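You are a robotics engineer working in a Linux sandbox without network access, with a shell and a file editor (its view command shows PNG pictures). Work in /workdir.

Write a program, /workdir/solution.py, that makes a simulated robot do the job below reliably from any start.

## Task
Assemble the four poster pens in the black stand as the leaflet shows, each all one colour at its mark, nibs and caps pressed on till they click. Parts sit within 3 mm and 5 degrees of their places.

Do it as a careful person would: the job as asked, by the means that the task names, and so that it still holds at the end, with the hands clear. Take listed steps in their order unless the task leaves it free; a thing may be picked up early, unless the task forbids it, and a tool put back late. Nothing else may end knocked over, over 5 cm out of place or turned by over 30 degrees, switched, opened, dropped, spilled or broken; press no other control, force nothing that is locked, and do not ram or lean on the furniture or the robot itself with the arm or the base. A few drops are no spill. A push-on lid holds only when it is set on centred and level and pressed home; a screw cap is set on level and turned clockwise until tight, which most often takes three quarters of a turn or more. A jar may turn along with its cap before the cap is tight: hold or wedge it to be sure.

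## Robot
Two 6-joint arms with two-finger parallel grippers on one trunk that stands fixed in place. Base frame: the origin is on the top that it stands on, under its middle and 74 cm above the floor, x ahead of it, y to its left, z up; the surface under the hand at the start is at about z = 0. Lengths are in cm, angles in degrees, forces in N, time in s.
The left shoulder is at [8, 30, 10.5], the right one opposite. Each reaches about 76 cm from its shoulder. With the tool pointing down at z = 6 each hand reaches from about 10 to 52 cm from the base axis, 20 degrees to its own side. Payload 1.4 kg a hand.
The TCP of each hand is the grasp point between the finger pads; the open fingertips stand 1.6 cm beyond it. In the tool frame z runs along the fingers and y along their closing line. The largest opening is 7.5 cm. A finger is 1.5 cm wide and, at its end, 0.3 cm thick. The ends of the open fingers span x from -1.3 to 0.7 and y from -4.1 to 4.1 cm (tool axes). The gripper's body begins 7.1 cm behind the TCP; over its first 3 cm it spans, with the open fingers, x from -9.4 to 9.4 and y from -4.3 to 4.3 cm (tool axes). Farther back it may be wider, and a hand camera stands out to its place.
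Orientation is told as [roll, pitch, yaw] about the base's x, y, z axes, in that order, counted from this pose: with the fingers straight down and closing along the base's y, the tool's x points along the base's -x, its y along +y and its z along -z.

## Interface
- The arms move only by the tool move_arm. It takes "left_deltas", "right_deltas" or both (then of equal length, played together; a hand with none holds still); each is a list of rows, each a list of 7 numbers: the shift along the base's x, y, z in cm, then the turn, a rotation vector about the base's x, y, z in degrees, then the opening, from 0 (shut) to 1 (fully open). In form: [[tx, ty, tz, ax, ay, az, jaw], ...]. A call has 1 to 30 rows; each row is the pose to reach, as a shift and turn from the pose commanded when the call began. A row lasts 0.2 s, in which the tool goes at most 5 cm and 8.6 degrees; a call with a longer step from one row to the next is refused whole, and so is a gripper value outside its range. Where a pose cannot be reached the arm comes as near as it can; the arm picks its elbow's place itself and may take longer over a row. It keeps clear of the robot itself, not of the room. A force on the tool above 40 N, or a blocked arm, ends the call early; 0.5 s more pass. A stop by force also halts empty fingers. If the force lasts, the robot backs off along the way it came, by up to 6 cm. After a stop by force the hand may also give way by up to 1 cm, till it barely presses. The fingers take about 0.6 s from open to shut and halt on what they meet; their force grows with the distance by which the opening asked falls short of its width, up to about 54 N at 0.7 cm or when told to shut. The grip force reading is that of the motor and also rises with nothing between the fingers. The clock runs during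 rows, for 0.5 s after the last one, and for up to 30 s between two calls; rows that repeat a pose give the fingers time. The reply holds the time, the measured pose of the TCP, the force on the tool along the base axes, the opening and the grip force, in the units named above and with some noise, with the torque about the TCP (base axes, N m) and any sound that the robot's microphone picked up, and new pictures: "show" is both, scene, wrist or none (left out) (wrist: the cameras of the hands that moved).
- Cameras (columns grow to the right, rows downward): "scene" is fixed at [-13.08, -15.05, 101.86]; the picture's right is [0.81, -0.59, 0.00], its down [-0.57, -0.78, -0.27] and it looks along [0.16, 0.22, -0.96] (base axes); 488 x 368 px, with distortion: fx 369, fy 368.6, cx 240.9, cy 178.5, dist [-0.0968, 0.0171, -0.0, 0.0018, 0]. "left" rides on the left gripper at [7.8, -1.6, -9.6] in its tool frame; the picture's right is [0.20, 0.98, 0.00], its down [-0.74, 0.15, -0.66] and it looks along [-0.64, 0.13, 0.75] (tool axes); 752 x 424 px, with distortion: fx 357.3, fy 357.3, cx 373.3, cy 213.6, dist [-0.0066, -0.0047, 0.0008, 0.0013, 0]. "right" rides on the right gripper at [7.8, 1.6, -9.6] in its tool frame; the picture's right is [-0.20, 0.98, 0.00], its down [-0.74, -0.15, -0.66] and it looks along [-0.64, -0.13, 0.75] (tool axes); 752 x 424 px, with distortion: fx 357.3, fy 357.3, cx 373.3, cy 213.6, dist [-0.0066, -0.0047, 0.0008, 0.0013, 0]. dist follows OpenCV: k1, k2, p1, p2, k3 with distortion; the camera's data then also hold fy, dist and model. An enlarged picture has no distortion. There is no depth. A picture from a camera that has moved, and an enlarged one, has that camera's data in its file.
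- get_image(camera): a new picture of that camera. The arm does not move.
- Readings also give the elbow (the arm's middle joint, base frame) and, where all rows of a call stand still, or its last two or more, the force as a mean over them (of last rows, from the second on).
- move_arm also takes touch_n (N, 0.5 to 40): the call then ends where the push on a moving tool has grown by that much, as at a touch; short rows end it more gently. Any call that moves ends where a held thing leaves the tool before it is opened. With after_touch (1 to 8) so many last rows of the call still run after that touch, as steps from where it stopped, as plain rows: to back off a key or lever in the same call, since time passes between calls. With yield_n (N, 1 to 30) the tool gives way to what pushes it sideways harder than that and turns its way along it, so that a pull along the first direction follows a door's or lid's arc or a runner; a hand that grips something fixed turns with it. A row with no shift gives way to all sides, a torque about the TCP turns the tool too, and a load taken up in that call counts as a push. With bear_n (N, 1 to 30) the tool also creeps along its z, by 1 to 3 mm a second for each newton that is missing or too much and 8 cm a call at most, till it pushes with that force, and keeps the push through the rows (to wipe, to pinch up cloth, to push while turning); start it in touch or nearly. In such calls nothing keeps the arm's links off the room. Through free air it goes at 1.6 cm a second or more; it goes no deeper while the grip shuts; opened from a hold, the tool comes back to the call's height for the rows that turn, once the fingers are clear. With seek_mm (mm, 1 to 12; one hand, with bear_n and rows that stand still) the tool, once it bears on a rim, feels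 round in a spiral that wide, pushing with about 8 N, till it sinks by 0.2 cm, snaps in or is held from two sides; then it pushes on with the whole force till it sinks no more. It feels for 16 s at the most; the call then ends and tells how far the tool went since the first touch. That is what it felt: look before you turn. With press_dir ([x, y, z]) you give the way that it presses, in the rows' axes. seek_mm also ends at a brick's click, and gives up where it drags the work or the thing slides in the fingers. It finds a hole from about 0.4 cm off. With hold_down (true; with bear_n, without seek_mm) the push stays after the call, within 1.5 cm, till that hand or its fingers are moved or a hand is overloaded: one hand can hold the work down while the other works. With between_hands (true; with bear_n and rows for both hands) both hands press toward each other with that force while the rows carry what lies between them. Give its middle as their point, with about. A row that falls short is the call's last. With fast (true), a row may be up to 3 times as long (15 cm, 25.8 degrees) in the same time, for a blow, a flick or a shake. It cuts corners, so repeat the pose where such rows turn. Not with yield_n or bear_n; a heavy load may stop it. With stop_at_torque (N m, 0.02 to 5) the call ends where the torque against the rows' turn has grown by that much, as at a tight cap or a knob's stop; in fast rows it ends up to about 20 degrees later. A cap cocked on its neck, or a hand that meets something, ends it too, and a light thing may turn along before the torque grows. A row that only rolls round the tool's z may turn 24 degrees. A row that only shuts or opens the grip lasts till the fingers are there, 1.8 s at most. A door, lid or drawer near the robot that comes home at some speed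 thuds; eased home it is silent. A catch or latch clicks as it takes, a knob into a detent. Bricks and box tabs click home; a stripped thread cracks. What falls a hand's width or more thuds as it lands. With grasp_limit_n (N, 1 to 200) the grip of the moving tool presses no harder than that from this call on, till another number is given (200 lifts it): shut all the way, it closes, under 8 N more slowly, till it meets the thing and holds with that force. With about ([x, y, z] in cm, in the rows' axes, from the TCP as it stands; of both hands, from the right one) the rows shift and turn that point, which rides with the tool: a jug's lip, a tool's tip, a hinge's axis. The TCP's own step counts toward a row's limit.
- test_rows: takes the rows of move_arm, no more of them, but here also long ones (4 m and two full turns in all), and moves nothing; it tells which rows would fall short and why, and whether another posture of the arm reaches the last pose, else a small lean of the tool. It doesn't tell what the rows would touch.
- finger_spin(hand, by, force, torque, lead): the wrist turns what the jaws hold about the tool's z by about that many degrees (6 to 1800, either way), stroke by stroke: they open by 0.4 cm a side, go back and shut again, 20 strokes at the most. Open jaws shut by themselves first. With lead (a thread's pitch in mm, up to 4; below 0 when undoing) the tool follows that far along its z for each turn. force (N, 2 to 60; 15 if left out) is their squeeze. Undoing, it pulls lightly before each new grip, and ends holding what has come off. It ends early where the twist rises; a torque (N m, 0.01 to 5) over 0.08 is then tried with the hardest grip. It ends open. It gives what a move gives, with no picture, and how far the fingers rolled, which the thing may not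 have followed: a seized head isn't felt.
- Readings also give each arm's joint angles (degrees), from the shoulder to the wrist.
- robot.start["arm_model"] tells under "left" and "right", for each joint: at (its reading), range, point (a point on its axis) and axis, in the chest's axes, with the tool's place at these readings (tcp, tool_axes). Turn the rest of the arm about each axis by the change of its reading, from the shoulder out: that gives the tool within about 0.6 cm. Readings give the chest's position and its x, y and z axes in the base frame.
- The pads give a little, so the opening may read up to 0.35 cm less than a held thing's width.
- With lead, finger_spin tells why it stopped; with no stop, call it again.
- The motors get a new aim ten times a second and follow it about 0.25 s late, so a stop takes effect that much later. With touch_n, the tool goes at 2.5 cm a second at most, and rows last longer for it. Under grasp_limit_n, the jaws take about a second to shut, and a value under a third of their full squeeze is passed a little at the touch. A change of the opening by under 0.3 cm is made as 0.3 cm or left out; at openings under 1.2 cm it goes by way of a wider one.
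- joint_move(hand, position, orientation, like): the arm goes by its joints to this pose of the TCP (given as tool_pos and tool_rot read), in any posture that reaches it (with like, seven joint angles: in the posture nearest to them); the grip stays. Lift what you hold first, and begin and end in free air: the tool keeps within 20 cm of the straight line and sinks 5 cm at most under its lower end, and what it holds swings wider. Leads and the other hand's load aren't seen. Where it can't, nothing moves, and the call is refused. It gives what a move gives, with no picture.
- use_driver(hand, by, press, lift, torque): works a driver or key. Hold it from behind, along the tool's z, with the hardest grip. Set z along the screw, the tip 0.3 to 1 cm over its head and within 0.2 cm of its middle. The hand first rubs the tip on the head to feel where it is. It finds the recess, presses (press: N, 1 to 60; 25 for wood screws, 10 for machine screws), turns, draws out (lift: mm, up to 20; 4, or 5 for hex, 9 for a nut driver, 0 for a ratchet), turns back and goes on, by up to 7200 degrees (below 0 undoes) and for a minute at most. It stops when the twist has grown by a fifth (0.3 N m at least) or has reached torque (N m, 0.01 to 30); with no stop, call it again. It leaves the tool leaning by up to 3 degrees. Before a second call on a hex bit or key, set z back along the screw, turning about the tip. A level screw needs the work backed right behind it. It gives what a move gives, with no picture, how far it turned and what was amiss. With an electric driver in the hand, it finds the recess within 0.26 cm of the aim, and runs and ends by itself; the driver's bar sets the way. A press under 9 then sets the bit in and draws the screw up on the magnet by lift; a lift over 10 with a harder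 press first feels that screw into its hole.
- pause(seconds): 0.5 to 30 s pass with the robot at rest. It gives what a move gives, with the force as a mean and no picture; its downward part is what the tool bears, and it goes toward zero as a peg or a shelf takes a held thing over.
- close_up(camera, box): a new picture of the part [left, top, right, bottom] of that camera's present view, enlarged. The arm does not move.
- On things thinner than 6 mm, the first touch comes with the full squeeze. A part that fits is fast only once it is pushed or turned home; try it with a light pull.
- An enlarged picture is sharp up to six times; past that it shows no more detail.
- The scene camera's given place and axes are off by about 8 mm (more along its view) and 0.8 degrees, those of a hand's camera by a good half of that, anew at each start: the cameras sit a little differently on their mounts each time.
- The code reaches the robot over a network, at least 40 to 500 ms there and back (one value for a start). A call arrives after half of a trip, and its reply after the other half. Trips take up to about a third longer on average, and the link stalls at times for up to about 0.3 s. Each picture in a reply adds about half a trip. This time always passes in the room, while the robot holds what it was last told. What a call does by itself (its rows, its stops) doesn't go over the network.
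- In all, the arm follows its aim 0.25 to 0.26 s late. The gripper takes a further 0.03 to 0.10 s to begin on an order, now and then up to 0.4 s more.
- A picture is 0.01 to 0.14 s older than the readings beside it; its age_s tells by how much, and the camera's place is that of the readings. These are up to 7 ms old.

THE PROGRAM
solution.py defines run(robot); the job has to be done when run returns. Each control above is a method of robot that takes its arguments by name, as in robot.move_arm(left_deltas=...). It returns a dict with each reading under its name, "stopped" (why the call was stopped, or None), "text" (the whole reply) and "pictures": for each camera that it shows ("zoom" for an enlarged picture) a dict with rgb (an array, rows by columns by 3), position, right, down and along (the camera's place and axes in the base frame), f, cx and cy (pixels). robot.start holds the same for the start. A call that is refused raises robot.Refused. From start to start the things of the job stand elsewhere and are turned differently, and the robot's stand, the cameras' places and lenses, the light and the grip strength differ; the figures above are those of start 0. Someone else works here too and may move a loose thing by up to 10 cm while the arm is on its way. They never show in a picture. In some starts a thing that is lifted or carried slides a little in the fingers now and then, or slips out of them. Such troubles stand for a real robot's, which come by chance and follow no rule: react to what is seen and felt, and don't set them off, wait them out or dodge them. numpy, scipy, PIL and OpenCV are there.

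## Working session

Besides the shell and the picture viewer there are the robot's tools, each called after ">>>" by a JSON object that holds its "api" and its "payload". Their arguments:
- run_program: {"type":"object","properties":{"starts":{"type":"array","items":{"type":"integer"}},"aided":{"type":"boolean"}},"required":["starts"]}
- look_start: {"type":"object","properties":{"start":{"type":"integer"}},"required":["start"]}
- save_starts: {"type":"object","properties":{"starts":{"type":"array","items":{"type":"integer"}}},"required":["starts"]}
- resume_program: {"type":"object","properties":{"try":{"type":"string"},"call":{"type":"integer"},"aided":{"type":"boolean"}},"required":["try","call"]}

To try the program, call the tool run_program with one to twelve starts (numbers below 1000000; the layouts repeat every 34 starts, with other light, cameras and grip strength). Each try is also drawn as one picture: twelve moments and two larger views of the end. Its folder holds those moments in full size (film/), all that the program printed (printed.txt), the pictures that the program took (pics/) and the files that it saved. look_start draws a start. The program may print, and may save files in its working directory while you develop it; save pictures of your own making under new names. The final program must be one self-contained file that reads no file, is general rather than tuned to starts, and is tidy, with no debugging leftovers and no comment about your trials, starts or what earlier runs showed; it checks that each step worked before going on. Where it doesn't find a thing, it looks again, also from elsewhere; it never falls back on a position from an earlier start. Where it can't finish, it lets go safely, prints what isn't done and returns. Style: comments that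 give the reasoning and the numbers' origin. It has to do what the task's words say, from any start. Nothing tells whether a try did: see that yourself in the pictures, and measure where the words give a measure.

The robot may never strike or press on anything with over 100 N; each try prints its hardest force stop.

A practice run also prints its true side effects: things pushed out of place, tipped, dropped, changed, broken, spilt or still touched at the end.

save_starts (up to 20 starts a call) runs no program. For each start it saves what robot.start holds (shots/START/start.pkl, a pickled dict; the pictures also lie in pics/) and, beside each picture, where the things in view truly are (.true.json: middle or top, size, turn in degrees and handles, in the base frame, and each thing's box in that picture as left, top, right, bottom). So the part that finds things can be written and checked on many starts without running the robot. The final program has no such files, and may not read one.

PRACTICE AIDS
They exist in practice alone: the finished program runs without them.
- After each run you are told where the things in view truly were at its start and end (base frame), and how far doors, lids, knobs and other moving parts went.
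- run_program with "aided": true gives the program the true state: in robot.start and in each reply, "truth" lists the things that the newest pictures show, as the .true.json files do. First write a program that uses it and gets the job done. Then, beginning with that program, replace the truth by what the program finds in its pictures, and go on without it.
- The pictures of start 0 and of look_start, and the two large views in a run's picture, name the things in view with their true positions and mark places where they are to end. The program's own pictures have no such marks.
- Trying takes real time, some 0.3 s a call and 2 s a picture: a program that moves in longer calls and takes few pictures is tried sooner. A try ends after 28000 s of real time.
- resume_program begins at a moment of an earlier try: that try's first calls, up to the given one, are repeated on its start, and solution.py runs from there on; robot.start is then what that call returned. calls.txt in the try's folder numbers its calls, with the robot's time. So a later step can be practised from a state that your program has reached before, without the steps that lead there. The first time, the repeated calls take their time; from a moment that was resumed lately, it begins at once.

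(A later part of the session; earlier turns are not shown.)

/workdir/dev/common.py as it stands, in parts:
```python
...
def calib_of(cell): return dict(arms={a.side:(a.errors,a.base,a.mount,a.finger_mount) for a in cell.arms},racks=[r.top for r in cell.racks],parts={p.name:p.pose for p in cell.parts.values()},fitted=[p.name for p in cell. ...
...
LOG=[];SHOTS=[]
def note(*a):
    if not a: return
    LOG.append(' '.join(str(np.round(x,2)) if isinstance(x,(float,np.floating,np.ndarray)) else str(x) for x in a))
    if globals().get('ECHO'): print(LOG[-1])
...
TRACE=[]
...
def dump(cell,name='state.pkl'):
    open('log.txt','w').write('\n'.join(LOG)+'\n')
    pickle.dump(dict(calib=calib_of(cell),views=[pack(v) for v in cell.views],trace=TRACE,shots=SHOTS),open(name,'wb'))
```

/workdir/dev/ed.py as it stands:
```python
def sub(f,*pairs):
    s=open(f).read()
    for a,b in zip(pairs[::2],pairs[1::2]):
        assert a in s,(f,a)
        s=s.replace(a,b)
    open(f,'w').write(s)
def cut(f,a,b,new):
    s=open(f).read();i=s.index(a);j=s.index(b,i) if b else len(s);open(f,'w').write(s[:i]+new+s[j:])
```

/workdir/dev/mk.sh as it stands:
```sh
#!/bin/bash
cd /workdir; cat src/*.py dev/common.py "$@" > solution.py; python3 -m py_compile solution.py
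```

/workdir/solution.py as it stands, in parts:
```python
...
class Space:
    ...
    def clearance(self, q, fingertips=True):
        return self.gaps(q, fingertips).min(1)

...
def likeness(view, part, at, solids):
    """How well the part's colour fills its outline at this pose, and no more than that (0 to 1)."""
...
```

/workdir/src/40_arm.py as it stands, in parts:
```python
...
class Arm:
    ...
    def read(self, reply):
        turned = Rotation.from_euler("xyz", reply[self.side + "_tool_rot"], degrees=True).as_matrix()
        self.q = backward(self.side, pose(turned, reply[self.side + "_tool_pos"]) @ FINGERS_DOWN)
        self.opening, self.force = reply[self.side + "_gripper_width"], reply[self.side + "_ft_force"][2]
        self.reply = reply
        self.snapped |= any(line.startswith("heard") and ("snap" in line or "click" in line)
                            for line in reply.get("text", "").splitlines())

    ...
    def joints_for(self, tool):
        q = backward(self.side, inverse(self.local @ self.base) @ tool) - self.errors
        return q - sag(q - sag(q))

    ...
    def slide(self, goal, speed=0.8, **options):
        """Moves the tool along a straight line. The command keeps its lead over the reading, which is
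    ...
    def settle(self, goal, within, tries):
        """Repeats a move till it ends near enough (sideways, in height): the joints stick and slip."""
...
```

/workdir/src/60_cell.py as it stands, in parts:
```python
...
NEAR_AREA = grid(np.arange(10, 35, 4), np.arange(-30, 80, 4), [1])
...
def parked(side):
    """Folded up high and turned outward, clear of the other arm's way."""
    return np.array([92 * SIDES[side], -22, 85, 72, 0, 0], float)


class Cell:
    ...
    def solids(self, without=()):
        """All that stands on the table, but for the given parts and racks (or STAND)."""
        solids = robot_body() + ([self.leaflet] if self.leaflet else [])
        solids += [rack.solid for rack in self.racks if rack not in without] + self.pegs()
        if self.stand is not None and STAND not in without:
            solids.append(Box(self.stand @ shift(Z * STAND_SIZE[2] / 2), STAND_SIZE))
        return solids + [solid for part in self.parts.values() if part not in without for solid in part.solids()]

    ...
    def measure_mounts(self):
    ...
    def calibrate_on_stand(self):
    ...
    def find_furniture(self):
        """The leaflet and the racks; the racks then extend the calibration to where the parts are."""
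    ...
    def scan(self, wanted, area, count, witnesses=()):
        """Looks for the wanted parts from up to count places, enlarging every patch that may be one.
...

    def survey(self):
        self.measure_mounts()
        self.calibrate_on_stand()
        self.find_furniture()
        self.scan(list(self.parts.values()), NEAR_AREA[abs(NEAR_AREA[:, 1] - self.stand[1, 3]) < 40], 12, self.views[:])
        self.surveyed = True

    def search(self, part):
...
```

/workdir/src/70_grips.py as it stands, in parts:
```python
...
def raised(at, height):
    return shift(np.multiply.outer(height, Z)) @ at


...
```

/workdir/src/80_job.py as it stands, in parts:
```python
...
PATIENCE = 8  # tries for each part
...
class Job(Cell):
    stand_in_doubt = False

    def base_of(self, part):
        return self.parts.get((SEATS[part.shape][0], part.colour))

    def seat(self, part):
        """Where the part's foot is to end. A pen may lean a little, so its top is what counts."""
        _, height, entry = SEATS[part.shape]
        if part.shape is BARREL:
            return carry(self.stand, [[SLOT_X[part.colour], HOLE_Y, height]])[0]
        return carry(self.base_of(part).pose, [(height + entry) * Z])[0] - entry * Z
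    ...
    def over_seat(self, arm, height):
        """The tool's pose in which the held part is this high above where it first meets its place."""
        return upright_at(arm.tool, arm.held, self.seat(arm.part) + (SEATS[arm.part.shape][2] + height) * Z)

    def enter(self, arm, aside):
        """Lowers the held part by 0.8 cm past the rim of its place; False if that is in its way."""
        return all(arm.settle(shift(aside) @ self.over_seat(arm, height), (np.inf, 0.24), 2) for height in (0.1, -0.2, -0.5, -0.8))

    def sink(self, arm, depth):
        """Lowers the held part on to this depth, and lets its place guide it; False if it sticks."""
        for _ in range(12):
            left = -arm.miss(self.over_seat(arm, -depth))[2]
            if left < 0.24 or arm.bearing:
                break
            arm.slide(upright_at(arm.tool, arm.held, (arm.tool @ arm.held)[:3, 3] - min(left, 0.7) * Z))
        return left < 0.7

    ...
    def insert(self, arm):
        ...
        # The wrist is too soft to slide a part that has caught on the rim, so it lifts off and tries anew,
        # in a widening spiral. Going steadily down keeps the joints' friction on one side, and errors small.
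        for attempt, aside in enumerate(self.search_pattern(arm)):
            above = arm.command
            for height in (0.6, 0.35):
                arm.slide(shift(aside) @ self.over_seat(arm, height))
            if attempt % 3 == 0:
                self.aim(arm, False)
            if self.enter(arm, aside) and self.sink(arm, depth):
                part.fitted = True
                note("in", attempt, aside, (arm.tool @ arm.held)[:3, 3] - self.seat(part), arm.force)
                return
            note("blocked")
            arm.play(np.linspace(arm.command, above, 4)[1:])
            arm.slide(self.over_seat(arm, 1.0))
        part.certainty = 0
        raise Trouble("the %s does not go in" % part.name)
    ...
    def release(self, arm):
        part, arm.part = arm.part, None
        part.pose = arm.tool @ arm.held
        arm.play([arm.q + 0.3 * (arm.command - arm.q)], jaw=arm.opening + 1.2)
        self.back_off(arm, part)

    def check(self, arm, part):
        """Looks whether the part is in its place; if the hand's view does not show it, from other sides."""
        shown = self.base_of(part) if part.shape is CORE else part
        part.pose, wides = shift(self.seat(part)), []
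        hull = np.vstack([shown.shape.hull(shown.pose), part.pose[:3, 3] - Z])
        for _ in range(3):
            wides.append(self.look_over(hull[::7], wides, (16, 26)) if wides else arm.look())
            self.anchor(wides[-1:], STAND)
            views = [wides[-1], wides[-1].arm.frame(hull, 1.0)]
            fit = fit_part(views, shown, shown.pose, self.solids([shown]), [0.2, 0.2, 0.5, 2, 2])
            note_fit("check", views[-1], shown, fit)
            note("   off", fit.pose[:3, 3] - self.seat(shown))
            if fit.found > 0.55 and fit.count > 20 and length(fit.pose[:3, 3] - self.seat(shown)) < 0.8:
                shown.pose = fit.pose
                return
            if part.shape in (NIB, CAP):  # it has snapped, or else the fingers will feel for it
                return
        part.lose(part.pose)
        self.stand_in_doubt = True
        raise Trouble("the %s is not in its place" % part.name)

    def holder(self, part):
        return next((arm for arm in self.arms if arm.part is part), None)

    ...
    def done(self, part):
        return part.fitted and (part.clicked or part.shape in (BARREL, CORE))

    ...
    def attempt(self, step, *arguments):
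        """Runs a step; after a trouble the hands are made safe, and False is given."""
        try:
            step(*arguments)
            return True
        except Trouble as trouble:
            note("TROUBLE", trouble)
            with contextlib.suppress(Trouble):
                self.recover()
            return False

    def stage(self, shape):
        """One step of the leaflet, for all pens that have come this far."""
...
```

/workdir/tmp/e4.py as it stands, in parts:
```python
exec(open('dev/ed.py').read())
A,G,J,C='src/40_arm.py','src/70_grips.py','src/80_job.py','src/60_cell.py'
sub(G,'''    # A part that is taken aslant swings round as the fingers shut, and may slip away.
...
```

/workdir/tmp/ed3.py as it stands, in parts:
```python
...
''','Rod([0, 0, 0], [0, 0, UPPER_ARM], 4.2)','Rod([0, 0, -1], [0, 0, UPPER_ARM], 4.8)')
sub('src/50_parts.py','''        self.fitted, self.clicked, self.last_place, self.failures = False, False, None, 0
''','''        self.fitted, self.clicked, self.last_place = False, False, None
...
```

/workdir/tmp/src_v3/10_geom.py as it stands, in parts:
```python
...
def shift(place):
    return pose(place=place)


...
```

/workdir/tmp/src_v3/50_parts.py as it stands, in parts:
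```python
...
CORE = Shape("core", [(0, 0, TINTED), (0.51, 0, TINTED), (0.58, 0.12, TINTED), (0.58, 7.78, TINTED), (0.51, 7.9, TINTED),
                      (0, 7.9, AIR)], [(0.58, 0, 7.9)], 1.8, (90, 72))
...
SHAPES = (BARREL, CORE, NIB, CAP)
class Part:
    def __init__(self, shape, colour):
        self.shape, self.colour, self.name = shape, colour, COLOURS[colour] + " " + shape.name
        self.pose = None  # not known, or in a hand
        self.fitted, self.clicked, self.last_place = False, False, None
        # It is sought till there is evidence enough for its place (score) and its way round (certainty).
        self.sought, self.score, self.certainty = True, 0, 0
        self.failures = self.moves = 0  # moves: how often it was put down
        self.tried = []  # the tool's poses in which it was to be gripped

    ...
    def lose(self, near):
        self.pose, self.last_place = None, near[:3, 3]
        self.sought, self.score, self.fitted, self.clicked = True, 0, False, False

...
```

```bash
cd /workdir && cat src/55_find.py
```

```text
# ------------------------------------------------------------------------------------------------
# Finding the racks: each picture votes for where the table's map shows wood
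# ------------------------------------------------------------------------------------------------

MAP_STEP, MAP_CORNER, MAP_SIZE = 0.25, np.array([2.0, -40.0, 1.9]), (160, 520)
RACK_SIZE, RACK_HEIGHTS = np.array([19.0, 9.5]), (1.4, 2.4)
ROW_Y, PEG_RADIUS, PEG_HEIGHT = 2.6, 0.65, 0.8  # the low rack has a row of holes and a row of pegs


def wood_share(rgb, white):
    hsv = hsv_of(rgb, white)
    return ramp(abs(hsv[..., 0] - 28), 22, 14) * ramp(hsv[..., 1], 0.13, 0.24) * ramp(hsv[..., 1], 0.7, 0.58)


class Rack:
    def __init__(self, top):
        self.top, self.height = top, min(RACK_HEIGHTS, key=lambda height: abs(height - top[2, 3]))
        self.solid = Box(top @ shift(-Z * self.height / 2), (*RACK_SIZE, self.height))
        self.peg_side = 0

    def seats(self, shape):
        """Where the foot of such a part would be, in each of the holes or on each of the pegs."""
        if (shape in (NIB, CAP)) != (self.height == RACK_HEIGHTS[0]):
            return []
        return list(carry(self.top, grid(SLOT_X, [-ROW_Y, ROW_Y], [0])) - Z * shape.sunk)

    def under(self, points):
        return (abs(carry(inverse(self.top), points)[..., :2]) < RACK_SIZE / 2).all(-1)

    def outline(self, solids=()):
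        def outline(view, at):
            points, tangents, outward = rectangle([0, 0, 0], RACK_SIZE, 30)
            # A side that faces the camera shows its foot as well as its top edge.
            facing = ((view.eye_in(at) - points) * outward).sum(1) > 5
            points = np.vstack([points, points[facing][::2] - self.height * Z])
            tangents, outward = (np.vstack([part, part[facing][::2]]) for part in (tangents, outward))
            seen = view.sees(carry(at, points), solids)
            crease = np.r_[facing, np.zeros(len(points) - len(facing), bool)][seen, None]

            def suits(inner, outer):
                return wood_share(inner, view.white) * (1 - 0.7 * wood_share(outer, view.white) * ~crease)

            return points[seen], tangents[seen], outward[seen], suits

        return outline


def best_views(views, points, solids, count):
    """The views that show these points largest."""
    worth = [view.sees(points, solids).mean() ** 2 * view.f[0] / length(points[0] - view.camera[:3, 3]) for view in views]
    return [views[k] for k in np.argsort(worth)[::-1][:count] if worth[k] > 0.3 * max(worth, default=0)]


def sight_rack(view, rack):
    """The rack's fit in one picture, if that shows most of its outline."""
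    fit = fit_outline([view], rack.outline(), rack.top, [0.6, 0.6, 0.4, 1, 1, 1.5], 0.6)
    return fit if fit.found > 0.55 and fit.count > 70 else None


def find_racks(views, screens):
    """Up to two wooden rectangles, each at the height at which its edges agree best."""
    cells = grid(*map(np.arange, MAP_SIZE), [0]) * MAP_STEP + MAP_CORNER
    wood, total = np.zeros((2, len(cells)))
    for view in views:
        px, lines = view.project(cells), view.camera[:3, 3] - cells
        # Near views from above count most; what the parts or glare cover counts for nothing.
        worth = ramp(length(lines), 70, 25) * ramp(unit(lines)[:, 2], 0.3, 0.8) * view.inside(px)
        worth *= sample(open_pixels(view, screens) * (shares_of(view).max(-1) < GLARE), px)
        wood, total = wood + worth * (sample(wood_share(view.smooth, view.white), px) - 0.5), total + worth
    wood = (wood / (total + 0.1)).reshape(MAP_SIZE)
    places, headings, scores = grid(*[np.arange(-48, 49) * MAP_STEP] * 2, [0]), np.arange(-180, 0, 3), []
    for heading in headings:
        out = (abs(carry(turn(2, -heading), places)[:, :2]) - RACK_SIZE / 2).max(1).reshape(97, 97)
        inner, border = out < 0, (out > 0.3) & (out < 1.5)
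        scores.append(cv2.filter2D(wood, -1, inner / inner.sum() - border / border.sum(), borderType=cv2.BORDER_CONSTANT))
    scores, racks = np.array(scores), []
    while len(racks) < 2 and scores.max() > 0.25:
        k, i, j = np.unravel_index(scores.argmax(), scores.shape)
        scores[:, max(i - 60, 0):i + 60, max(j - 60, 0):j + 60] = 0
        middle = (MAP_CORNER + np.array([i, j, 0]) * MAP_STEP) * [1, 1, 0]
        top, fits = shift(middle) @ turn(2, headings[k]), []
        near = best_views(views, carry(top, grid([-7, 7], [-3, 3], [2])), screens, 6)
        # Its ends are often hidden or in the shade, so the map is least sure of it lengthwise.
        for heading in (0, -5, 5):
            if max((fit.found for fit in fits), default=0) < 0.6:
                tries = [Rack(top @ turn(2, heading) @ shift(place)) for place in grid(np.linspace(-2.6, 2.6, 5), [0], RACK_HEIGHTS)]
                fits += [fit_outline(near, rack.outline(), rack.top, [1, 1, 0.01, 0.01, 0.01, 4], 0.8) for rack in tries]
        rack = Rack(max(fits, key=lambda fit: fit.found).pose)
        note("rack?", rack.top[:3, 3], max(f.found for f in fits),len(fits))
        if any(sight_rack(view, rack) for view in near):  # a wooden floor or a carton has no such outline
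            racks.append(rack)
    return racks


# ------------------------------------------------------------------------------------------------
# Finding a part in one enlarged picture: its drawing is slid over each patch of its colour in all
# the attitudes in which it may rest, and the best matches are fitted to the edges.
# ------------------------------------------------------------------------------------------------

def open_pixels(view, screens):
    """1 where the picture shows the table or what is on it, 0 where the hand or a screen is in the way."""
    width, height = view.size // 4
    floor = on_plane(view, grid(np.arange(height), np.arange(width))[:, ::-1] * 4 + 1.5, 0.3)
    near = length(floor - view.camera[:3, 3]) < 80
    near[near] = view.sees(floor[near], screens, 0.25)
    return cv2.resize(near.reshape(height, width).astype(np.float32), tuple(view.size))


def paint(canvas, to_canvas, view, shape, at, sunk=0.0):
    """Draws the shape's looks, far sections first; its lowest `sunk` cm are in a hole."""
    px = np.int32(8 * to_canvas(view.project(carry(at, np.maximum(shape.rings, [-9, -9, sunk]).reshape(-1, 3)))))
    px = px.reshape(len(shape.z), -1, 2)
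    eye = (view.camera[:3, 3] - at[:3, 3]) @ at[:3, 2]
    for k in np.argsort(-abs(shape.z[1:] + shape.z[:-1] - 2 * eye)):
        if shape.z[k + 1] > max(shape.z[k], sunk):
            cv2.fillConvexPoly(canvas, cv2.convexHull(px[k:k + 2].reshape(-1, 2)), int(shape.looks[k]), shift=3)
    return canvas


def unexplained(view, screens, parts):
    """The open pixels, less those that the known parts cover."""
    known = np.zeros(view.size[::-1], np.uint8)
    for part in parts:
        if part.pose is not None and not part.sought and view.inside(view.project(carry(part.pose, part.shape.z[:, None] * Z)), -60).any():
            paint(known, lambda px: px, view, part.shape, part.pose)
    rim = 1 + 2 * int(0.2 * view.f[0] / view.camera[2, 3])
    return open_pixels(view, screens) * (cv2.dilate(known, np.ones((rim, rim), np.uint8)) == AIR)


def patches(view, colour, unknown):
    """Middles (pixels) and rough areas (square cm) of the unexplained patches of a colour."""
    scale = view.f[0] / length(on_plane(view, view.size[None] / 2, 2)[0] - view.camera[:3, 3])
    own = (shares_of(view)[..., colour] * unknown > 0.5).astype(np.uint8)
    own = cv2.morphologyEx(own, cv2.MORPH_OPEN, np.ones((1 + int(scale / 14),) * 2, np.uint8))
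    count, labels = cv2.connectedComponents(cv2.dilate(own, np.ones((1 + int(0.7 * scale),) * 2, np.uint8)))
    groups = [np.argwhere((labels == k) & (own > 0))[:, ::-1] for k in range(1, min(count, 40))]
    groups = sorted((group for group in groups if len(group) > max(8, 0.08 * scale**2)), key=len, reverse=True)
    return [(group.mean(0), len(group) / scale**2) for group in groups[:6]]


def guesses(view, part, px, unknown, support):
    """The poses in which the part's drawing suits the colours round this pixel best."""
    shape, step = part.shape, 0.11 if part.shape is NIB else 0.18
    scale = length(on_plane(view, px[None], 2)[0] - view.camera[:3, 3]) / view.f[0] / step
    half, slide = int((shape.length / 2 + 1.4) * 1.3 / step), int(2.6 / step)
    warp = np.c_[scale * np.eye(2), half + slide - scale * px]
    pale = ramp(hsv_of(view.smooth, view.white)[..., 1], 0.3, 0.2) * ramp(view.smooth.max(-1) / np.median(view.smooth), 0.6, 1.1)
    own = shares_of(view)[..., part.colour]
    own, pale, known = (cv2.warpAffine(cv2.blur(np.float32(image * unknown), (1 + int(1 / scale),) * 2), warp,
                                       (2 * (half + slide) + 1,) * 2) for image in (own * (own != GLARE), pale, own != GLARE))
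    options = []
    for tilt, heading in [(0, 0)] + [(180, 0)] * (shape is not CORE) + list(itertools.product(shape.lying, range(0, 360, 15))):
        attitude = turn(2, heading) @ turn(1, tilt) @ shift(-Z * shape.length / 2)
        rise = -shape.hull(attitude)[:, 2].min()
        ground = support(on_plane(view, px[None], rise + 0.7))[0] if tilt in (0, 180, shape.lying[0]) else 0
        sunk = min(shape.sunk, ground) if tilt == 0 else 0
        at = shift(on_plane(view, px[None], ground + rise - sunk)[0]) @ attitude
        looks = paint(np.zeros((2 * half + 1,) * 2, np.uint8), lambda p: (p - px) * scale + half, view, shape, at, sunk)
        tinted, white, near = np.float32(looks == TINTED), np.float32(looks == WHITE), cv2.dilate(looks, np.ones((7, 7)))

        def overlap(image, drawing):
            return cv2.matchTemplate(image, np.float32(drawing), cv2.TM_CCORR)

        score = 2 * overlap(own, tinted) / (np.maximum(overlap(known, tinted), 0.7 * tinted.sum()) + overlap(own, near > 0) + 1)
        if shape is NIB:
            score *= 0.4 + 0.6 * overlap(pale, white) / (white.sum() + 1)
        moved = (np.array(np.unravel_index(score.argmax(), score.shape)[::-1]) - slide) / scale
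        options.append((score.max() + 0.04 * (tilt in (0, shape.lying[0])),
                        shift(on_plane(view, (px + moved)[None], ground + rise - sunk)[0]) @ attitude))
    chosen = []
    for score, at in sorted(options, key=lambda option: -option[0]):
        if score > (0.3 if shape is NIB else 0.65) and all(angle_between(at[:3, 2], other[:3, 2]) > 28 for other in chosen):
            chosen.append(at)
    return chosen[:4]


def likeness(view, part, at, solids):
    """How well the part's colour fills its outline at this pose, and no more than that (0 to 1)."""
    shape, eye = part.shape, view.eye_in(at)
    sight = unit(shape.length / 2 * Z - eye)
    across = unit(np.cross(sight, Z))
    lengthwise = np.cross(across, sight)
    half = shape.length / 2 * lengthwise[2] + shape.radius * abs(sight[2]) + 0.7
    probes = grid(np.linspace(-half, half, 56), np.linspace(-1, 1, 22) * (shape.radius + 0.4))
    rays = unit(shape.length / 2 * Z + probes @ [lengthwise, across] - eye)
    far, looks = shape.cast(eye, rays)
    # Rays that miss the part are followed to where they pass its axis.
    passing = eye[2] - rays[:, 2] * (rays[:, :2] @ eye[:2]) / np.maximum(1 - rays[:, 2] ** 2, 1e-6)
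    beside = ((np.clip(passing, 0, shape.length)[:, None] * Z - eye) * rays).sum(1)
    points = carry(at, eye + rays * np.where(looks == AIR, beside, far)[:, None])
    seen = view.sees(points, solids, 0.06) & (looks != MOUTH)
    kin = [solid for solid in solids if solid.colour == part.colour]  # these may show behind it
    seen &= (looks != AIR) | ~in_shadow(carry(at, eye + rays * (beside + 12)[:, None]), view.camera[:3, 3], kin, 0.1)
    own = sample(shares_of(view), view.project(points))[:, part.colour]
    own = np.where(looks == TINTED, ramp(own, 0, 0.6), ramp(own, GLARE, 1)) * seen  # glare gets the benefit of the doubt
    return 2 * own @ (looks == TINTED) / ((seen & (looks == TINTED)).sum() + own.sum() + 3)


def fit_part(views, part, guess, solids, spread=None, reach=0.4, prior=None):
    """Fits a part to pictures; the fit's merit tells how surely it is there, by the last of them."""
    view, lean = views[-1], 1.5 if abs(guess[2, 2]) > 0.99 else 12
    fit = fit_outline(views, part.outline(solids), guess, [*(spread or [0.6] * 3 + [lean] * 2), 0.01], reach, prior)
    shown = len(part.outline(solids)(view, fit.pose)[0]) / (1 + len(part.shape.edges(view.eye_in(fit.pose), 4 / view.f[0])[0]))
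    fit.merit = fit.found * likeness(view, part, fit.pose, solids) * ramp(shown, 0.2, 0.5)
    return fit


def way_round(view, part, at, solids):
    """The evidence (1 will do) that a cap lies as at has it, and not end for end (negative).

    Its outline is much the same from both ends. But its closed end is all of one shade, where a mouth
    has a rim; and the closed end lacks the quarter or so of the edges that a mouth would show."""
    if part.shape is not CAP or view.sees(CAP.hull(at), solids).mean() < 0.3:
        return 0
    sign = 1 if view.eye_in(at)[2] < CAP.length / 2 else -1
    mouth, closed = (fit_part([view], part, start, solids, reach=0.4) for start in (at, CAP.end_for_end(at))[::sign])
    end = mouth.pose if mouth.found > closed.found else CAP.end_for_end(closed.pose)
    rings = np.array([carry(end, circle(0 * Z, radius, 48)[0]) for radius in (0.84, 0.62)])
    seen, eye = view.sees(rings, solids, 0.1).all(0), view.eye_in(end)
    evidence = np.clip((mouth.found - closed.found + 0.12) / 0.15, -1, 1)
    if seen.mean() > 0.55 and -unit(eye)[2] * view.f[0] / length(eye) > 11:  # the end is some pixels deep
        rim, inside = np.log(sample(view.smooth, view.project(rings[:, seen])).max(-1) + 10)
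        evidence += np.clip((np.percentile(abs(rim - inside), 30) - 0.045) / 0.04, -1, 2)
        note("   contrast", np.percentile(abs(rim - inside), 30))
    else:
        evidence = min(evidence, 0)
    note("   flip", part.name, sign, mouth.found, closed.found, mouth.merit, closed.merit, evidence)
    return sign * evidence * ramp(max(mouth.merit, closed.merit), 0.5, 0.8)


def borne_out(views, view, part, at, solids):
    """The best merit of a find in pictures from other sides; a middling one if there are none.

    One picture alone may pass a barrel off as a core, or put a part at the wrong distance."""
    axis = carry(at, np.linspace(part.shape.length, part.shape.sunk, 10)[:, None] * Z)
    views = [other for other in views if angle_between(other.camera[:3, 3] - axis[0], view.camera[:3, 3] - axis[0]) > 25
             and length(other.camera[:3, 3] - axis[0]) < 55 and other.sees(axis, solids).mean() > 0.6]
    merits = [fit_part([other], part, at, solids, [0.25] * 3 + [3] * 2, 0.5).merit for other in best_views(views, axis, solids, 3)]
    return max(merits + [0.35 - 0.15 * len(merits)])
```

```bash
cd /workdir && cat > tmp/e5.py <<'E'
exec(open('dev/ed.py').read())
A,G,J,C='src/40_arm.py','src/70_grips.py','src/80_job.py','src/60_cell.py'
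sub(C,'''    def survey(self):
        self.measure_mounts()
        self.calibrate_on_stand()
        self.find_furniture()
        self.scan(list(self.parts.values()), NEAR_AREA[abs(NEAR_AREA[:, 1] - self.stand[1, 3]) < 40], 12, self.views[:])
        self.surveyed = True
''','''    def find_parts(self):
        self.scan(list(self.parts.values()), NEAR_AREA[abs(NEAR_AREA[:, 1] - self.stand[1, 3]) < 40], 12, self.views[:])
        self.surveyed = True
''')
sub(J,'''                shown.pose = fit.pose
''','''                shown.pose = fit.pose
                note(*["   sticks", likeness(views[-1], part, raised(part.pose, 2.8), self.solids([part]))] * (part.shape is CORE))
''','''        except Trouble as trouble:
            note("TROUBLE", trouble)
''','''        except (Trouble, ValueError) as trouble:  # the latter from a fit to a picture that shows too little
            note("TROUBLE", trouble, "" if isinstance(trouble, Trouble) else traceback.format_exc())
            self.last_trouble = trouble
''','''    stand_in_doubt = False

''','''    stand_in_doubt, last_trouble = False, None

''')
cut(J,'''            for _ in range(3):
                if self.holder(part):''',None,'''            part.trouble = self.last_trouble
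            self.empty_hands()

    def empty_hands(self):
        """Puts down what is held; if no way to a free spot is found, then right below."""
        for arm in self.arms:
            for step in (self.put_down, self.put_down, self.put_down, self.let_go):
                if arm.part:
                    self.attempt(step, arm)

    def let_go(self, arm):
        """Lowers the held part as far as there is room, and opens the fingers there."""
        part, space = arm.part, self.space(arm, arm.opening)
        for _ in range(40):
            if arm.bearing or space.clearance(arm.joints_for(raised(arm.tool, -0.7)))[0] < 0:
                break
            arm.slide(raised(arm.tool, -0.7))
        self.release(arm)
        part.lose(part.pose)

    def work(self):
        for step in (self.measure_mounts, self.calibrate_on_stand, self.find_furniture, self.find_parts):
            if not any(self.attempt(step) for _ in range(3)):
                return
        note("SURVEYED", [part.name for part in self.parts.values() if part.pose is None], dump_stage(self, "survey"))
        for shape in SHAPES:
            self.stage(shape)
            note("STAGE DONE", shape.name, dump_stage(self, shape.name))
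        # What was wedged in may be free, now that the other parts are gone.
        for part in self.parts.values():
            part.failures = min(part.failures, PATIENCE - 3)
        for shape in SHAPES:
            self.stage(shape)

    def finish(self):
        """Folds the empty hands away, and tells what is not done."""
        self.empty_hands()
        for arm in sorted(self.arms, key=lambda arm: -abs(arm.q - parked(arm.side)).max()):
            any(self.attempt(self.travel, arm, parked(arm.side)) for _ in range(3))
        undone = [part for part in self.parts.values() if not self.done(part)]
        if not self.surveyed:
            print("Nothing is assembled: %s." % self.last_trouble)
        for part in undone if self.surveyed else ():
            print("Not done: the %s (%s)." % (part.name, part.trouble or "the step before it is not done"))
        if not undone:
            print("All four pens are assembled.")


def run(robot):
    job = Job(robot)
    job.work()
    job.finish()
''')
sub('src/50_parts.py','''        self.failures = self.moves = 0  # moves: how often it was put down
''','''        self.trouble, self.failures, self.moves = None, 0, 0  # moves: how often it was put down
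''')
E
python3 tmp/e5.py; cat >> dev/common.py <<'E'
import traceback
def dump_stage(job,name):
    pickle.dump(dict(calib=calib_of(job),views=[]),open(name+'.pkl','wb'));return len(TRACE),max(a.reply['time_s'] for a in job.arms)
E
cat > dev/full.py <<'E'
def run(robot):
    import time
    job=Job(robot)
    try: job.work();job.finish()
    except Exception: note(traceback.format_exc());print(LOG[-1][-300:])
    print('troubles',sum('TROUBLE' in l for l in LOG),'blocked',LOG.count('blocked'),'cpu %d'%time.process_time())
    dump(job)
E
dev/mk.sh dev/full.py; python3 -m pyflakes solution.py 2>&1 | head; sed -n '/def measure_mounts/,/def sight_stand/p' src/60_cell.py; sed -n '/    def advance/,/    def done/p' src/80_job.py
```

```text
python3.13: No module named pyflakes
    def measure_mounts(self):
        for arm in self.arms:
            views = [arm.look()]
            for opening in (4.5, 1.5):
                arm.play([arm.command] * 4, jaw=opening)
                views.append(arm.look())
            views.append(arm.zoom(views[-1].project(arm.tool[:3, 3]), 2.5))
            arm.mount = arm.finger_mount = find_mount(views)[0]
            # Folding up before turning keeps the hand above all that has not been seen yet.
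            arm.follow([arm.q, np.r_[arm.q[0], parked(arm.side)[1:]], parked(arm.side)])

    def sight_stand(self, view):
    def advance(self, part):
        """Takes a part from wherever it is to its place, and presses it home if it is one that snaps."""
        if self.stand_in_doubt:
            self.find_stand_again()
            self.stand_in_doubt = False
        if part.sought:
            self.search(part)
            part.fitted = length(part.pose[:3, 3] - self.seat(part)) < 0.8 and part.pose[2, 2] > 0.99
        if not part.fitted:
            arm = self.fetch(part)
            self.insert(arm)
            if part.shape in (NIB, CAP) and (arm.snapped or can_press(arm.tool)):
                self.press(arm)
            self.release(arm)
            self.check(arm, part)
        if not self.done(part):
            pick = plan(self, part)[0]
            if pick is None:
                raise Trouble("there is no grip to press the %s with" % part.name)
            arm = pick.arm
            arm.snapped = False
            self.grasp(part, pick, 200)
            self.press(arm)
            self.release(arm)
            self.check(arm, part)
        if not self.done(part):
            raise Trouble("the %s did not snap" % part.name)

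    def done(self, part):
```

```bash
cd /workdir && cat > tmp/e6.py <<'E'
exec(open('dev/ed.py').read())
J='src/80_job.py'
cut(J,'    def enter(','    def sink','''    def enter(self, arm, depth, aside):
        """Lowers the held part by up to 0.8 cm past the rim of its place; False if that is in its way."""
        return all(arm.settle(shift(aside) @ self.over_seat(arm, height), (np.inf, 0.24), 2)
                   for height in np.linspace(0.1, -min(depth, 0.8), 4))

''')
sub(J,'self.enter(arm, aside)','self.enter(arm, depth, aside)')
E
python3 tmp/e6.py; dev/mk.sh dev/full.py
```

```text
(no output)
```

>>> {"api": "run_program", "payload": {"starts": [55,37,66,61,79,82,43,40]}}

```text
start 55: the program ran to its end; ended at 1619 s after 929 calls; force stops 0; side effects: none; picture: runs/030_start55/film.png
truly, at the start (base frame, cm): iron pen stand middle [22.5, 32.2, 1.9], turned 3.0 degrees; red pen barrel middle [21.6, 53.0, 5.2], turned -90.0 degrees; red ink core middle [16.4, 58.0, 4.6], turned -90.0 degrees; yellow pen barrel middle [21.6, 63.0, 5.2], turned -90.0 degrees; green pen barrel middle [21.6, 48.0, 5.2], turned -90.0 degrees; green ink core middle [16.4, 63.0, 4.6], turned -90.0 degrees; blue pen barrel middle [21.6, 58.0, 5.2], turned -90.0 degrees; blue ink core middle [16.4, 53.0, 4.6], turned -90.0 degrees; red pen nib middle [13.1, -0.2, 1.3], turned -146.0 degrees; red pen cap middle [21.6, 16.0, 3.4], turned -90.0 degrees; yellow pen nib middle [16.4, 11.0, 2.7], turned -90.0 degrees; yellow pen cap middle [21.6, 6.0, 3.4], turned -90.0 degrees; green pen nib middle [11.9, 15.5, 0.7], turned 61.0 degrees; green pen cap middle [33.4, 1.8, 1.0], turned 179.0 degrees; blue pen nib middle [16.4, 6.0, 2.7], turned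 -90.0 degrees; blue pen cap middle [21.6, 11.0, 3.4], turned -90.0 degrees
truly, at the end (base frame, cm): iron pen stand middle [22.5, 32.2, 1.9], turned 3.0 degrees; red pen barrel middle [15.0, 32.2, 5.6], turned -58.0 degrees; yellow pen barrel middle [19.9, 32.6, 5.6], turned -75.0 degrees; green pen barrel middle [25.0, 32.7, 5.6], turned -74.0 degrees; blue pen barrel middle [29.9, 33.0, 5.6], turned -72.0 degrees; yellow pen cap middle [19.9, 32.6, 12.5], turned -65.0 degrees; green pen nib middle [25.0, 32.7, 11.5], turned -85.0 degrees; green pen cap middle [25.0, 32.7, 12.5], turned 35.0 degrees; blue pen nib middle [29.9, 33.0, 11.5], turned -87.0 degrees; blue pen cap middle [29.9, 33.0, 12.5], turned -77.0 degrees; barrel rack middle [19.0, 55.3, 1.2], turned -90.0 degrees
All four pens are assembled.
troubles 1 blocked 2 cpu 322

start 37: the program ran to its end; ended at 1539 s after 927 calls; force stops 0; side effects: none; picture: runs/030_start37/film.png
truly, at the start (base frame, cm): iron pen stand middle [19.9, 14.6, 1.9], turned -177.0 degrees; red pen barrel middle [21.6, 43.0, 5.2], turned -90.0 degrees; red ink core middle [16.4, 48.0, 4.6], turned -90.0 degrees; yellow pen barrel middle [21.6, 53.0, 5.2], turned -90.0 degrees; yellow ink core middle [16.4, 38.0, 4.6], turned -90.0 degrees; green pen barrel middle [21.6, 38.0, 5.2], turned -90.0 degrees; green ink core middle [16.4, 53.0, 4.6], turned -90.0 degrees; blue pen barrel middle [21.6, 48.0, 5.2], turned -90.0 degrees; blue ink core middle [16.4, 43.0, 4.6], turned -90.0 degrees; red pen nib middle [15.3, -12.2, 0.7], turned -121.0 degrees; red pen cap middle [19.6, 10.0, 1.0], turned 91.0 degrees; yellow pen nib middle [16.4, 1.0, 2.7], turned -90.0 degrees; yellow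 pen cap middle [21.6, -4.0, 3.4], turned -90.0 degrees; green pen nib middle [11.9, 7.3, 0.7], turned -45.0 degrees; green pen cap middle [26.4, -10.4, 1.0], turned -29.0 degrees; blue pen nib middle [12.7, -5.2, 0.7], turned -137.0 degrees
truly, at the end (base frame, cm): iron pen stand middle [19.9, 14.6, 1.9], turned -177.0 degrees; red pen barrel middle [27.4, 14.5, 5.6], turned -128.0 degrees; yellow pen barrel middle [22.4, 14.3, 5.6], turned -132.0 degrees; green pen barrel middle [17.4, 14.0, 5.6], turned -160.0 degrees; blue pen barrel middle [12.4, 13.9, 5.6], turned -175.0 degrees; red pen nib middle [27.4, 14.5, 11.5], turned -115.0 degrees; red pen cap middle [27.4, 14.5, 12.5], turned 79.0 degrees; yellow pen cap middle [22.4, 14.3, 12.5], turned -131.0 degrees; green pen cap middle [17.4, 14.0, 12.5], turned -101.0 degrees; blue pen cap middle [12.5, 13.9, 12.5], turned -139.0 degrees; barrel rack middle [19.0, 45.5, 1.2], turned -90.0 degrees
All four pens are assembled.
troubles 1 blocked 1 cpu 274

start 66: the program ran to its end; ended at 1516 s after 863 calls; force stops 0; side effects: none; picture: runs/030_start66/film.png
truly, at the start (base frame, cm): iron pen stand middle [16.5, 11.6, 1.9], turned -59.0 degrees; red pen barrel middle [21.6, 33.0, 5.2], turned -90.0 degrees; red ink core middle [16.4, 38.0, 4.6], turned -90.0 degrees; yellow pen barrel middle [21.6, 43.0, 5.2], turned -90.0 degrees; green pen barrel middle [21.6, 28.0, 5.2], turned -90.0 degrees; green ink core middle [16.4, 43.0, 4.6], turned -90.0 degrees; blue pen barrel middle [21.6, 38.0, 5.2], turned -90.0 degrees; blue ink core middle [16.4, 33.0, 4.6], turned -90.0 degrees; red pen nib middle [11.5, -21.0, 0.7], turned -163.0 degrees; red pen cap middle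 [25.2, -2.1, 1.0], turned 24.0 degrees; yellow pen cap middle [21.6, -14.0, 3.4], turned -90.0 degrees; green pen nib middle [16.4, -4.0, 2.7], turned -90.0 degrees; green pen cap middle [29.8, -20.3, 1.0], turned -176.0 degrees; blue pen cap middle [21.6, -9.0, 3.4], turned -90.0 degrees; barrel rack middle [19.0, 35.5, 1.2], turned -90.0 degrees; teal t-shirt middle [43.3, -48.0, 3.0], its own corners (two of the hem, then the upper outer ends) [[35.6, -45.9, 0.2], [42.2, -50.9, 0.5], [42.1, -56.6, 0.1], [37.8, -39.1, 0.1]], the middle of its top edge [53.2, -50.5, 0.9], 18% lying open
truly, at the end (base frame, cm): iron pen stand middle [16.5, 11.6, 1.9], turned -59.0 degrees; red pen barrel middle [13.0, 18.3, 5.6], turned -168.0 degrees; yellow pen barrel middle [15.6, 13.9, 5.6], turned -145.0 degrees; green pen barrel middle [18.2, 9.6, 5.6], turned -159.0 degrees; blue pen barrel middle [20.7, 5.4, 5.6], turned -143.0 degrees; red pen nib middle [13.0, 18.3, 11.5], turned -62.0 degrees; red pen cap middle [13.0, 18.3, 12.5], turned 136.0 degrees; yellow pen nib middle [15.6, 13.9, 11.5], turned -143.0 degrees; yellow pen cap middle [15.6, 13.9, 12.5], turned -142.0 degrees; green pen nib middle [18.2, 9.6, 11.5], turned 45.0 degrees; green pen cap middle [18.2, 9.6, 12.5], turned 141.0 degrees; blue pen cap middle [20.7, 5.4, 12.5], turned -153.0 degrees; barrel rack middle [18.9, 35.5, 1.2], turned -90.0 degrees
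All four pens are assembled.
troubles 2 blocked 0 cpu 249

start 61: the program ran to its end; ended at 1384 s after 874 calls; force stops 0; side effects: none; picture: runs/030_start61/film.png
truly, at the start (base frame, cm): iron pen stand middle [22.8, 32.6, 1.9], turned -63.0 degrees; red pen barrel middle [22.5, 53.4, 5.2], turned -91.0 degrees; red ink core middle [17.3, 58.4, 4.6], turned -91.0 degrees; yellow pen barrel middle [22.6, 63.4, 5.2], turned -91.0 degrees; green ink core middle [17.4, 63.4, 4.6], turned -91.0 degrees; blue pen barrel middle [22.5, 58.4, 5.2], turned -91.0 degrees; blue ink core middle [17.3, 53.4, 4.6], turned -91.0 degrees; yellow pen cap middle [20.0, 5.5, 2.4], turned -167.0 degrees; green pen cap middle [21.6, 1.0, 3.4], turned -90.0 degrees; blue pen nib middle [11.9, 2.2, 0.7], turned -147.0 degrees; teal t-shirt middle [43.3, -28.0, 3.0], its own corners (two of the hem, then the upper outer ends) [[35.6, -25.9, 0.2], [42.2, -30.9, 0.5], [42.1, -36.6, 0.1], [37.8, -19.1, 0.1]], the middle of its top edge [53.2, -30.5, 0.9], 18% lying open; barrel rack middle [19.9, 55.9, 1.2], turned -91.0 degrees; pen set leaflet middle [42.7, 38.6, 13.3], turned -91.0 degrees; nib rack middle [19.0, 8.5, 1.0], turned -90.0 degrees
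truly, at the end (base frame, cm): iron pen stand middle [22.8, 32.6, 1.9], turned -63.0 degrees; red pen barrel middle [19.8, 39.5, 5.6], turned -39.0 degrees; yellow pen barrel middle [22.0, 35.0, 5.6], turned -73.0 degrees; red pen cap middle [19.8, 39.5, 12.5], turned -39.0 degrees; yellow pen nib middle [13.4, 9.3, 0.7], turned -131.0 degrees; yellow pen cap middle [19.8, 5.4, 2.4], turned -146.0 degrees; barrel rack middle [19.9, 55.9, 1.2], turned -91.0 degrees; pen set leaflet middle [42.7, 38.6, 13.3], turned -91.0 degrees
Not done: the yellow nib (there is no grip for the yellow nib).
Not done: the yellow cap (the step before it is not done).
troubles 13 blocked 10 cpu 277

start 79: the program ran to its end; ended at 1744 s after 864 calls; force stops 0; side effects: none; picture: runs/030_start79/film.png
truly, at the start (base frame, cm): iron pen stand middle [18.2, 14.4, 1.9], turned 10.0 degrees; red pen barrel middle [21.6, 33.0, 5.2], turned -90.0 degrees; red ink core middle [16.4, 38.0, 4.6], turned -90.0 degrees; yellow pen barrel middle [21.6, 43.0, 5.2], turned -90.0 degrees; green pen barrel middle [21.6, 28.0, 5.2], turned -90.0 degrees; green ink core middle [16.4, 43.0, 4.6], turned -90.0 degrees; blue pen barrel middle [21.6, 38.0, 5.2], turned -90.0 degrees; blue ink core middle [16.4, 33.0, 4.6], turned -90.0 degrees; red pen nib middle [16.9, -22.0, 0.7], turned -37.0 degrees; red pen cap middle [21.8, -3.9, 3.4], turned -88.0 degrees; yellow pen nib middle [16.7, -9.1, 2.7], turned -88.0 degrees; yellow pen cap middle [30.1, -11.0, 1.0], turned -168.0 degrees; green pen nib middle [10.9, -4.5, 0.7], turned 166.0 degrees; green pen cap middle [17.7, -27.7, 1.0], turned -137.0 degrees; blue pen nib middle [16.9, -14.1, 2.7], turned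 -88.0 degrees; blue pen cap middle [21.9, -8.9, 3.4], turned -88.0 degrees
truly, at the end (base frame, cm): iron pen stand middle [18.2, 14.4, 1.9], turned 10.0 degrees; red pen barrel middle [10.7, 13.4, 5.6], turned -174.0 degrees; yellow pen barrel middle [15.6, 14.3, 5.6], turned -175.0 degrees; green pen barrel middle [20.5, 15.2, 5.6], turned -166.0 degrees; blue pen barrel middle [25.5, 16.0, 5.6], turned 174.0 degrees; red pen cap middle [10.7, 13.4, 12.5], turned -138.0 degrees; yellow pen nib middle [15.6, 14.3, 11.5], turned -127.0 degrees; yellow pen cap middle [15.6, 14.3, 12.5], turned -30.0 degrees; green pen nib middle [20.5, 15.2, 11.5], turned 112.0 degrees; green pen cap middle [20.5, 15.2, 12.5], turned -118.0 degrees; blue pen nib middle [25.5, 16.0, 11.5], turned 0.0 degrees; blue pen cap middle [25.5, 16.0, 12.5], turned -125.0 degrees; barrel rack middle [19.0, 35.5, 1.2], turned -90.0 degrees
All four pens are assembled.
troubles 5 blocked 0 cpu 266

start 82: the program ran to its end; ended at 1580 s after 964 calls; force stops 0; side effects: none; picture: runs/030_start82/film.png
truly, at the start (base frame, cm): iron pen stand middle [18.0, 12.8, 1.9], turned 45.0 degrees; red pen barrel middle [21.7, 33.2, 5.2], turned -89.0 degrees; red ink core middle [16.4, 38.2, 4.6], turned -89.0 degrees; yellow pen barrel middle [21.6, 43.2, 5.2], turned -89.0 degrees; yellow ink core middle [16.5, 28.2, 4.6], turned -89.0 degrees; green pen barrel middle [21.7, 28.2, 5.2], turned -89.0 degrees; green ink core middle [16.4, 43.2, 4.6], turned -89.0 degrees; blue pen barrel middle [21.6, 38.2, 5.2], turned -89.0 degrees; blue ink core middle [16.5, 33.2, 4.6], turned -89.0 degrees; red pen cap middle [24.8, -4.1, 1.9], turned -6.0 degrees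; yellow pen cap middle [21.6, -14.0, 3.4], turned -90.0 degrees; green pen nib middle [16.4, -4.0, 2.7], turned -90.0 degrees; green pen cap middle [24.8, -18.4, 1.9], turned -36.0 degrees; blue pen nib middle [16.4, -14.0, 2.7], turned -90.0 degrees; blue pen cap middle [21.6, -9.0, 3.4], turned -90.0 degrees; pen set leaflet middle [43.2, 21.8, 13.3], turned -101.0 degrees
truly, at the end (base frame, cm): iron pen stand middle [18.0, 12.8, 1.9], turned 45.0 degrees; red pen barrel middle [12.4, 7.7, 5.6], turned 168.0 degrees; yellow pen barrel middle [15.9, 11.3, 5.6], turned -145.0 degrees; green pen barrel middle [19.5, 14.9, 5.6], turned -152.0 degrees; blue pen barrel middle [23.0, 18.3, 5.6], turned -135.0 degrees; red pen cap middle [12.4, 7.7, 12.5], turned -57.0 degrees; yellow pen nib middle [35.7, -33.8, 0.7], turned -84.0 degrees; yellow pen cap middle [21.6, -14.0, 3.4], turned -90.0 degrees; green pen cap middle [19.5, 14.9, 12.5], turned -44.0 degrees; blue pen cap middle [23.0, 18.3, 12.5], turned -105.0 degrees; barrel rack middle [19.0, 35.7, 1.2], turned -89.0 degrees
Not done: the yellow nib (there is no grip for the yellow nib).
Not done: the yellow cap (the step before it is not done).
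troubles 12 blocked 13 cpu 286

start 43: the program ran to its end; ended at 1888 s after 971 calls; force stops 0; side effects: none; picture: runs/030_start43/film.png
truly, at the start (base frame, cm): iron pen stand middle [17.7, 47.2, 1.9], turned 3.0 degrees; red pen barrel middle [21.6, 63.0, 5.2], turned -90.0 degrees; red ink core middle [16.4, 68.0, 4.6], turned -90.0 degrees; yellow pen barrel middle [21.6, 73.0, 5.2], turned -90.0 degrees; yellow ink core middle [16.4, 58.0, 4.6], turned -90.0 degrees; green pen barrel middle [21.6, 58.0, 5.2], turned -90.0 degrees; green ink core middle [16.4, 73.0, 4.6], turned -90.0 degrees; blue pen barrel middle [21.6, 68.0, 5.2], turned -90.0 degrees; blue ink core middle [16.4, 63.0, 4.6], turned -90.0 degrees; red pen nib middle [16.4, 11.0, 2.7], turned -90.0 degrees; red pen cap middle [23.6, 27.7, 2.4], turned 143.0 degrees; yellow pen nib middle [13.0, 22.3, 1.3], turned 172.0 degrees; yellow pen cap middle [23.5, 16.2, 2.4], turned 137.0 degrees; green pen nib middle [17.5, 29.3, 0.7], turned -4.0 degrees; green pen cap middle [25.7, 5.8, 1.0], turned 88.0 degrees; blue pen nib middle [11.9, 19.4, 0.7], turned 165.0 degrees
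truly, at the end (base frame, cm): iron pen stand middle [17.7, 47.2, 1.9], turned 3.0 degrees; red pen barrel middle [10.2, 47.3, 5.6], turned -24.0 degrees; yellow pen barrel middle [15.2, 47.5, 5.6], turned -89.0 degrees; green pen barrel middle [20.2, 47.7, 5.6], turned -6.0 degrees; blue pen barrel middle [25.2, 47.9, 5.6], turned -104.0 degrees; red pen nib middle [10.2, 47.3, 11.5], turned -7.0 degrees; red pen cap middle [10.2, 47.3, 12.5], turned -131.0 degrees; yellow pen nib middle [15.2, 47.5, 11.5], turned -93.0 degrees; yellow pen cap middle [15.2, 47.5, 12.5], turned -106.0 degrees; green pen nib middle [20.2, 47.7, 11.5], turned -66.0 degrees; green pen cap middle [20.2, 47.7, 12.5], turned -114.0 degrees; blue pen nib middle [25.2, 47.9, 11.5], turned 81.0 degrees; blue pen cap middle [25.2, 47.9, 12.5], turned -86.0 degrees; barrel rack middle [19.0, 65.5, 1.2], turned -90.0 degrees; pen set leaflet middle [42.3, 47.0, 13.3], turned -99.0 degrees
All four pens are assembled.
troubles 4 blocked 1 cpu 322

start 40: the program ran to its end; ended at 142 s after 51 calls; force stops 0; side effects: none; picture: runs/030_start40/film.png
truly, at the start (base frame, cm): iron pen stand middle [21.2, 10.5, 1.9], turned -51.0 degrees; red pen barrel middle [22.4, 33.4, 5.2], turned -86.0 degrees; red ink core middle [16.9, 38.0, 4.6], turned -86.0 degrees; yellow pen barrel middle [21.7, 43.3, 5.2], turned -86.0 degrees; yellow ink core middle [17.6, 28.0, 4.6], turned -86.0 degrees; green pen barrel middle [22.8, 28.4, 5.2], turned -86.0 degrees; green ink core middle [16.6, 43.0, 4.6], turned -86.0 degrees; blue pen barrel middle [22.1, 38.4, 5.2], turned -86.0 degrees; blue ink core middle [17.3, 33.0, 4.6], turned -86.0 degrees; red pen cap middle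 [32.5, -4.1, 1.0], turned -178.0 degrees; yellow pen nib middle [16.4, -9.0, 2.7], turned -90.0 degrees; yellow pen cap middle [23.4, -14.7, 2.4], turned 102.0 degrees; green pen nib middle [12.8, -1.4, 0.7], turned 132.0 degrees; green pen cap middle [25.8, -22.7, 1.0], turned -86.0 degrees; blue pen nib middle [16.4, -14.0, 2.7], turned -90.0 degrees; blue pen cap middle [21.6, -9.0, 3.4], turned -90.0 degrees
truly, at the end (base frame, cm): iron pen stand middle [21.2, 10.5, 1.9], turned -51.0 degrees; red pen barrel middle [22.4, 33.4, 5.2], turned -86.0 degrees; red ink core middle [16.9, 38.0, 4.6], turned -86.0 degrees; yellow pen barrel middle [21.7, 43.3, 5.2], turned -86.0 degrees; yellow ink core middle [17.6, 28.0, 4.6], turned -86.0 degrees; green pen barrel middle [22.8, 28.4, 5.2], turned -86.0 degrees; green ink core middle [16.6, 43.0, 4.6], turned -86.0 degrees; blue pen barrel middle [22.1, 38.4, 5.2], turned -86.0 degrees; blue ink core middle [17.3, 33.0, 4.6], turned -86.0 degrees; red pen cap middle [32.5, -4.1, 1.0], turned -178.0 degrees; yellow pen nib middle [16.4, -9.0, 2.7], turned -90.0 degrees; yellow pen cap middle [23.4, -14.7, 2.4], turned 102.0 degrees; green pen nib middle [12.8, -1.4, 0.7], turned 132.0 degrees; green pen cap middle [25.8, -22.7, 1.0], turned -86.0 degrees; blue pen nib middle [16.4, -14.0, 2.7], turned -90.0 degrees; blue pen cap middle [21.6, -9.0, 3.4], turned -90.0 degrees
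Nothing is assembled: the right arm found no free way.
troubles 3 blocked 0 cpu 20
```

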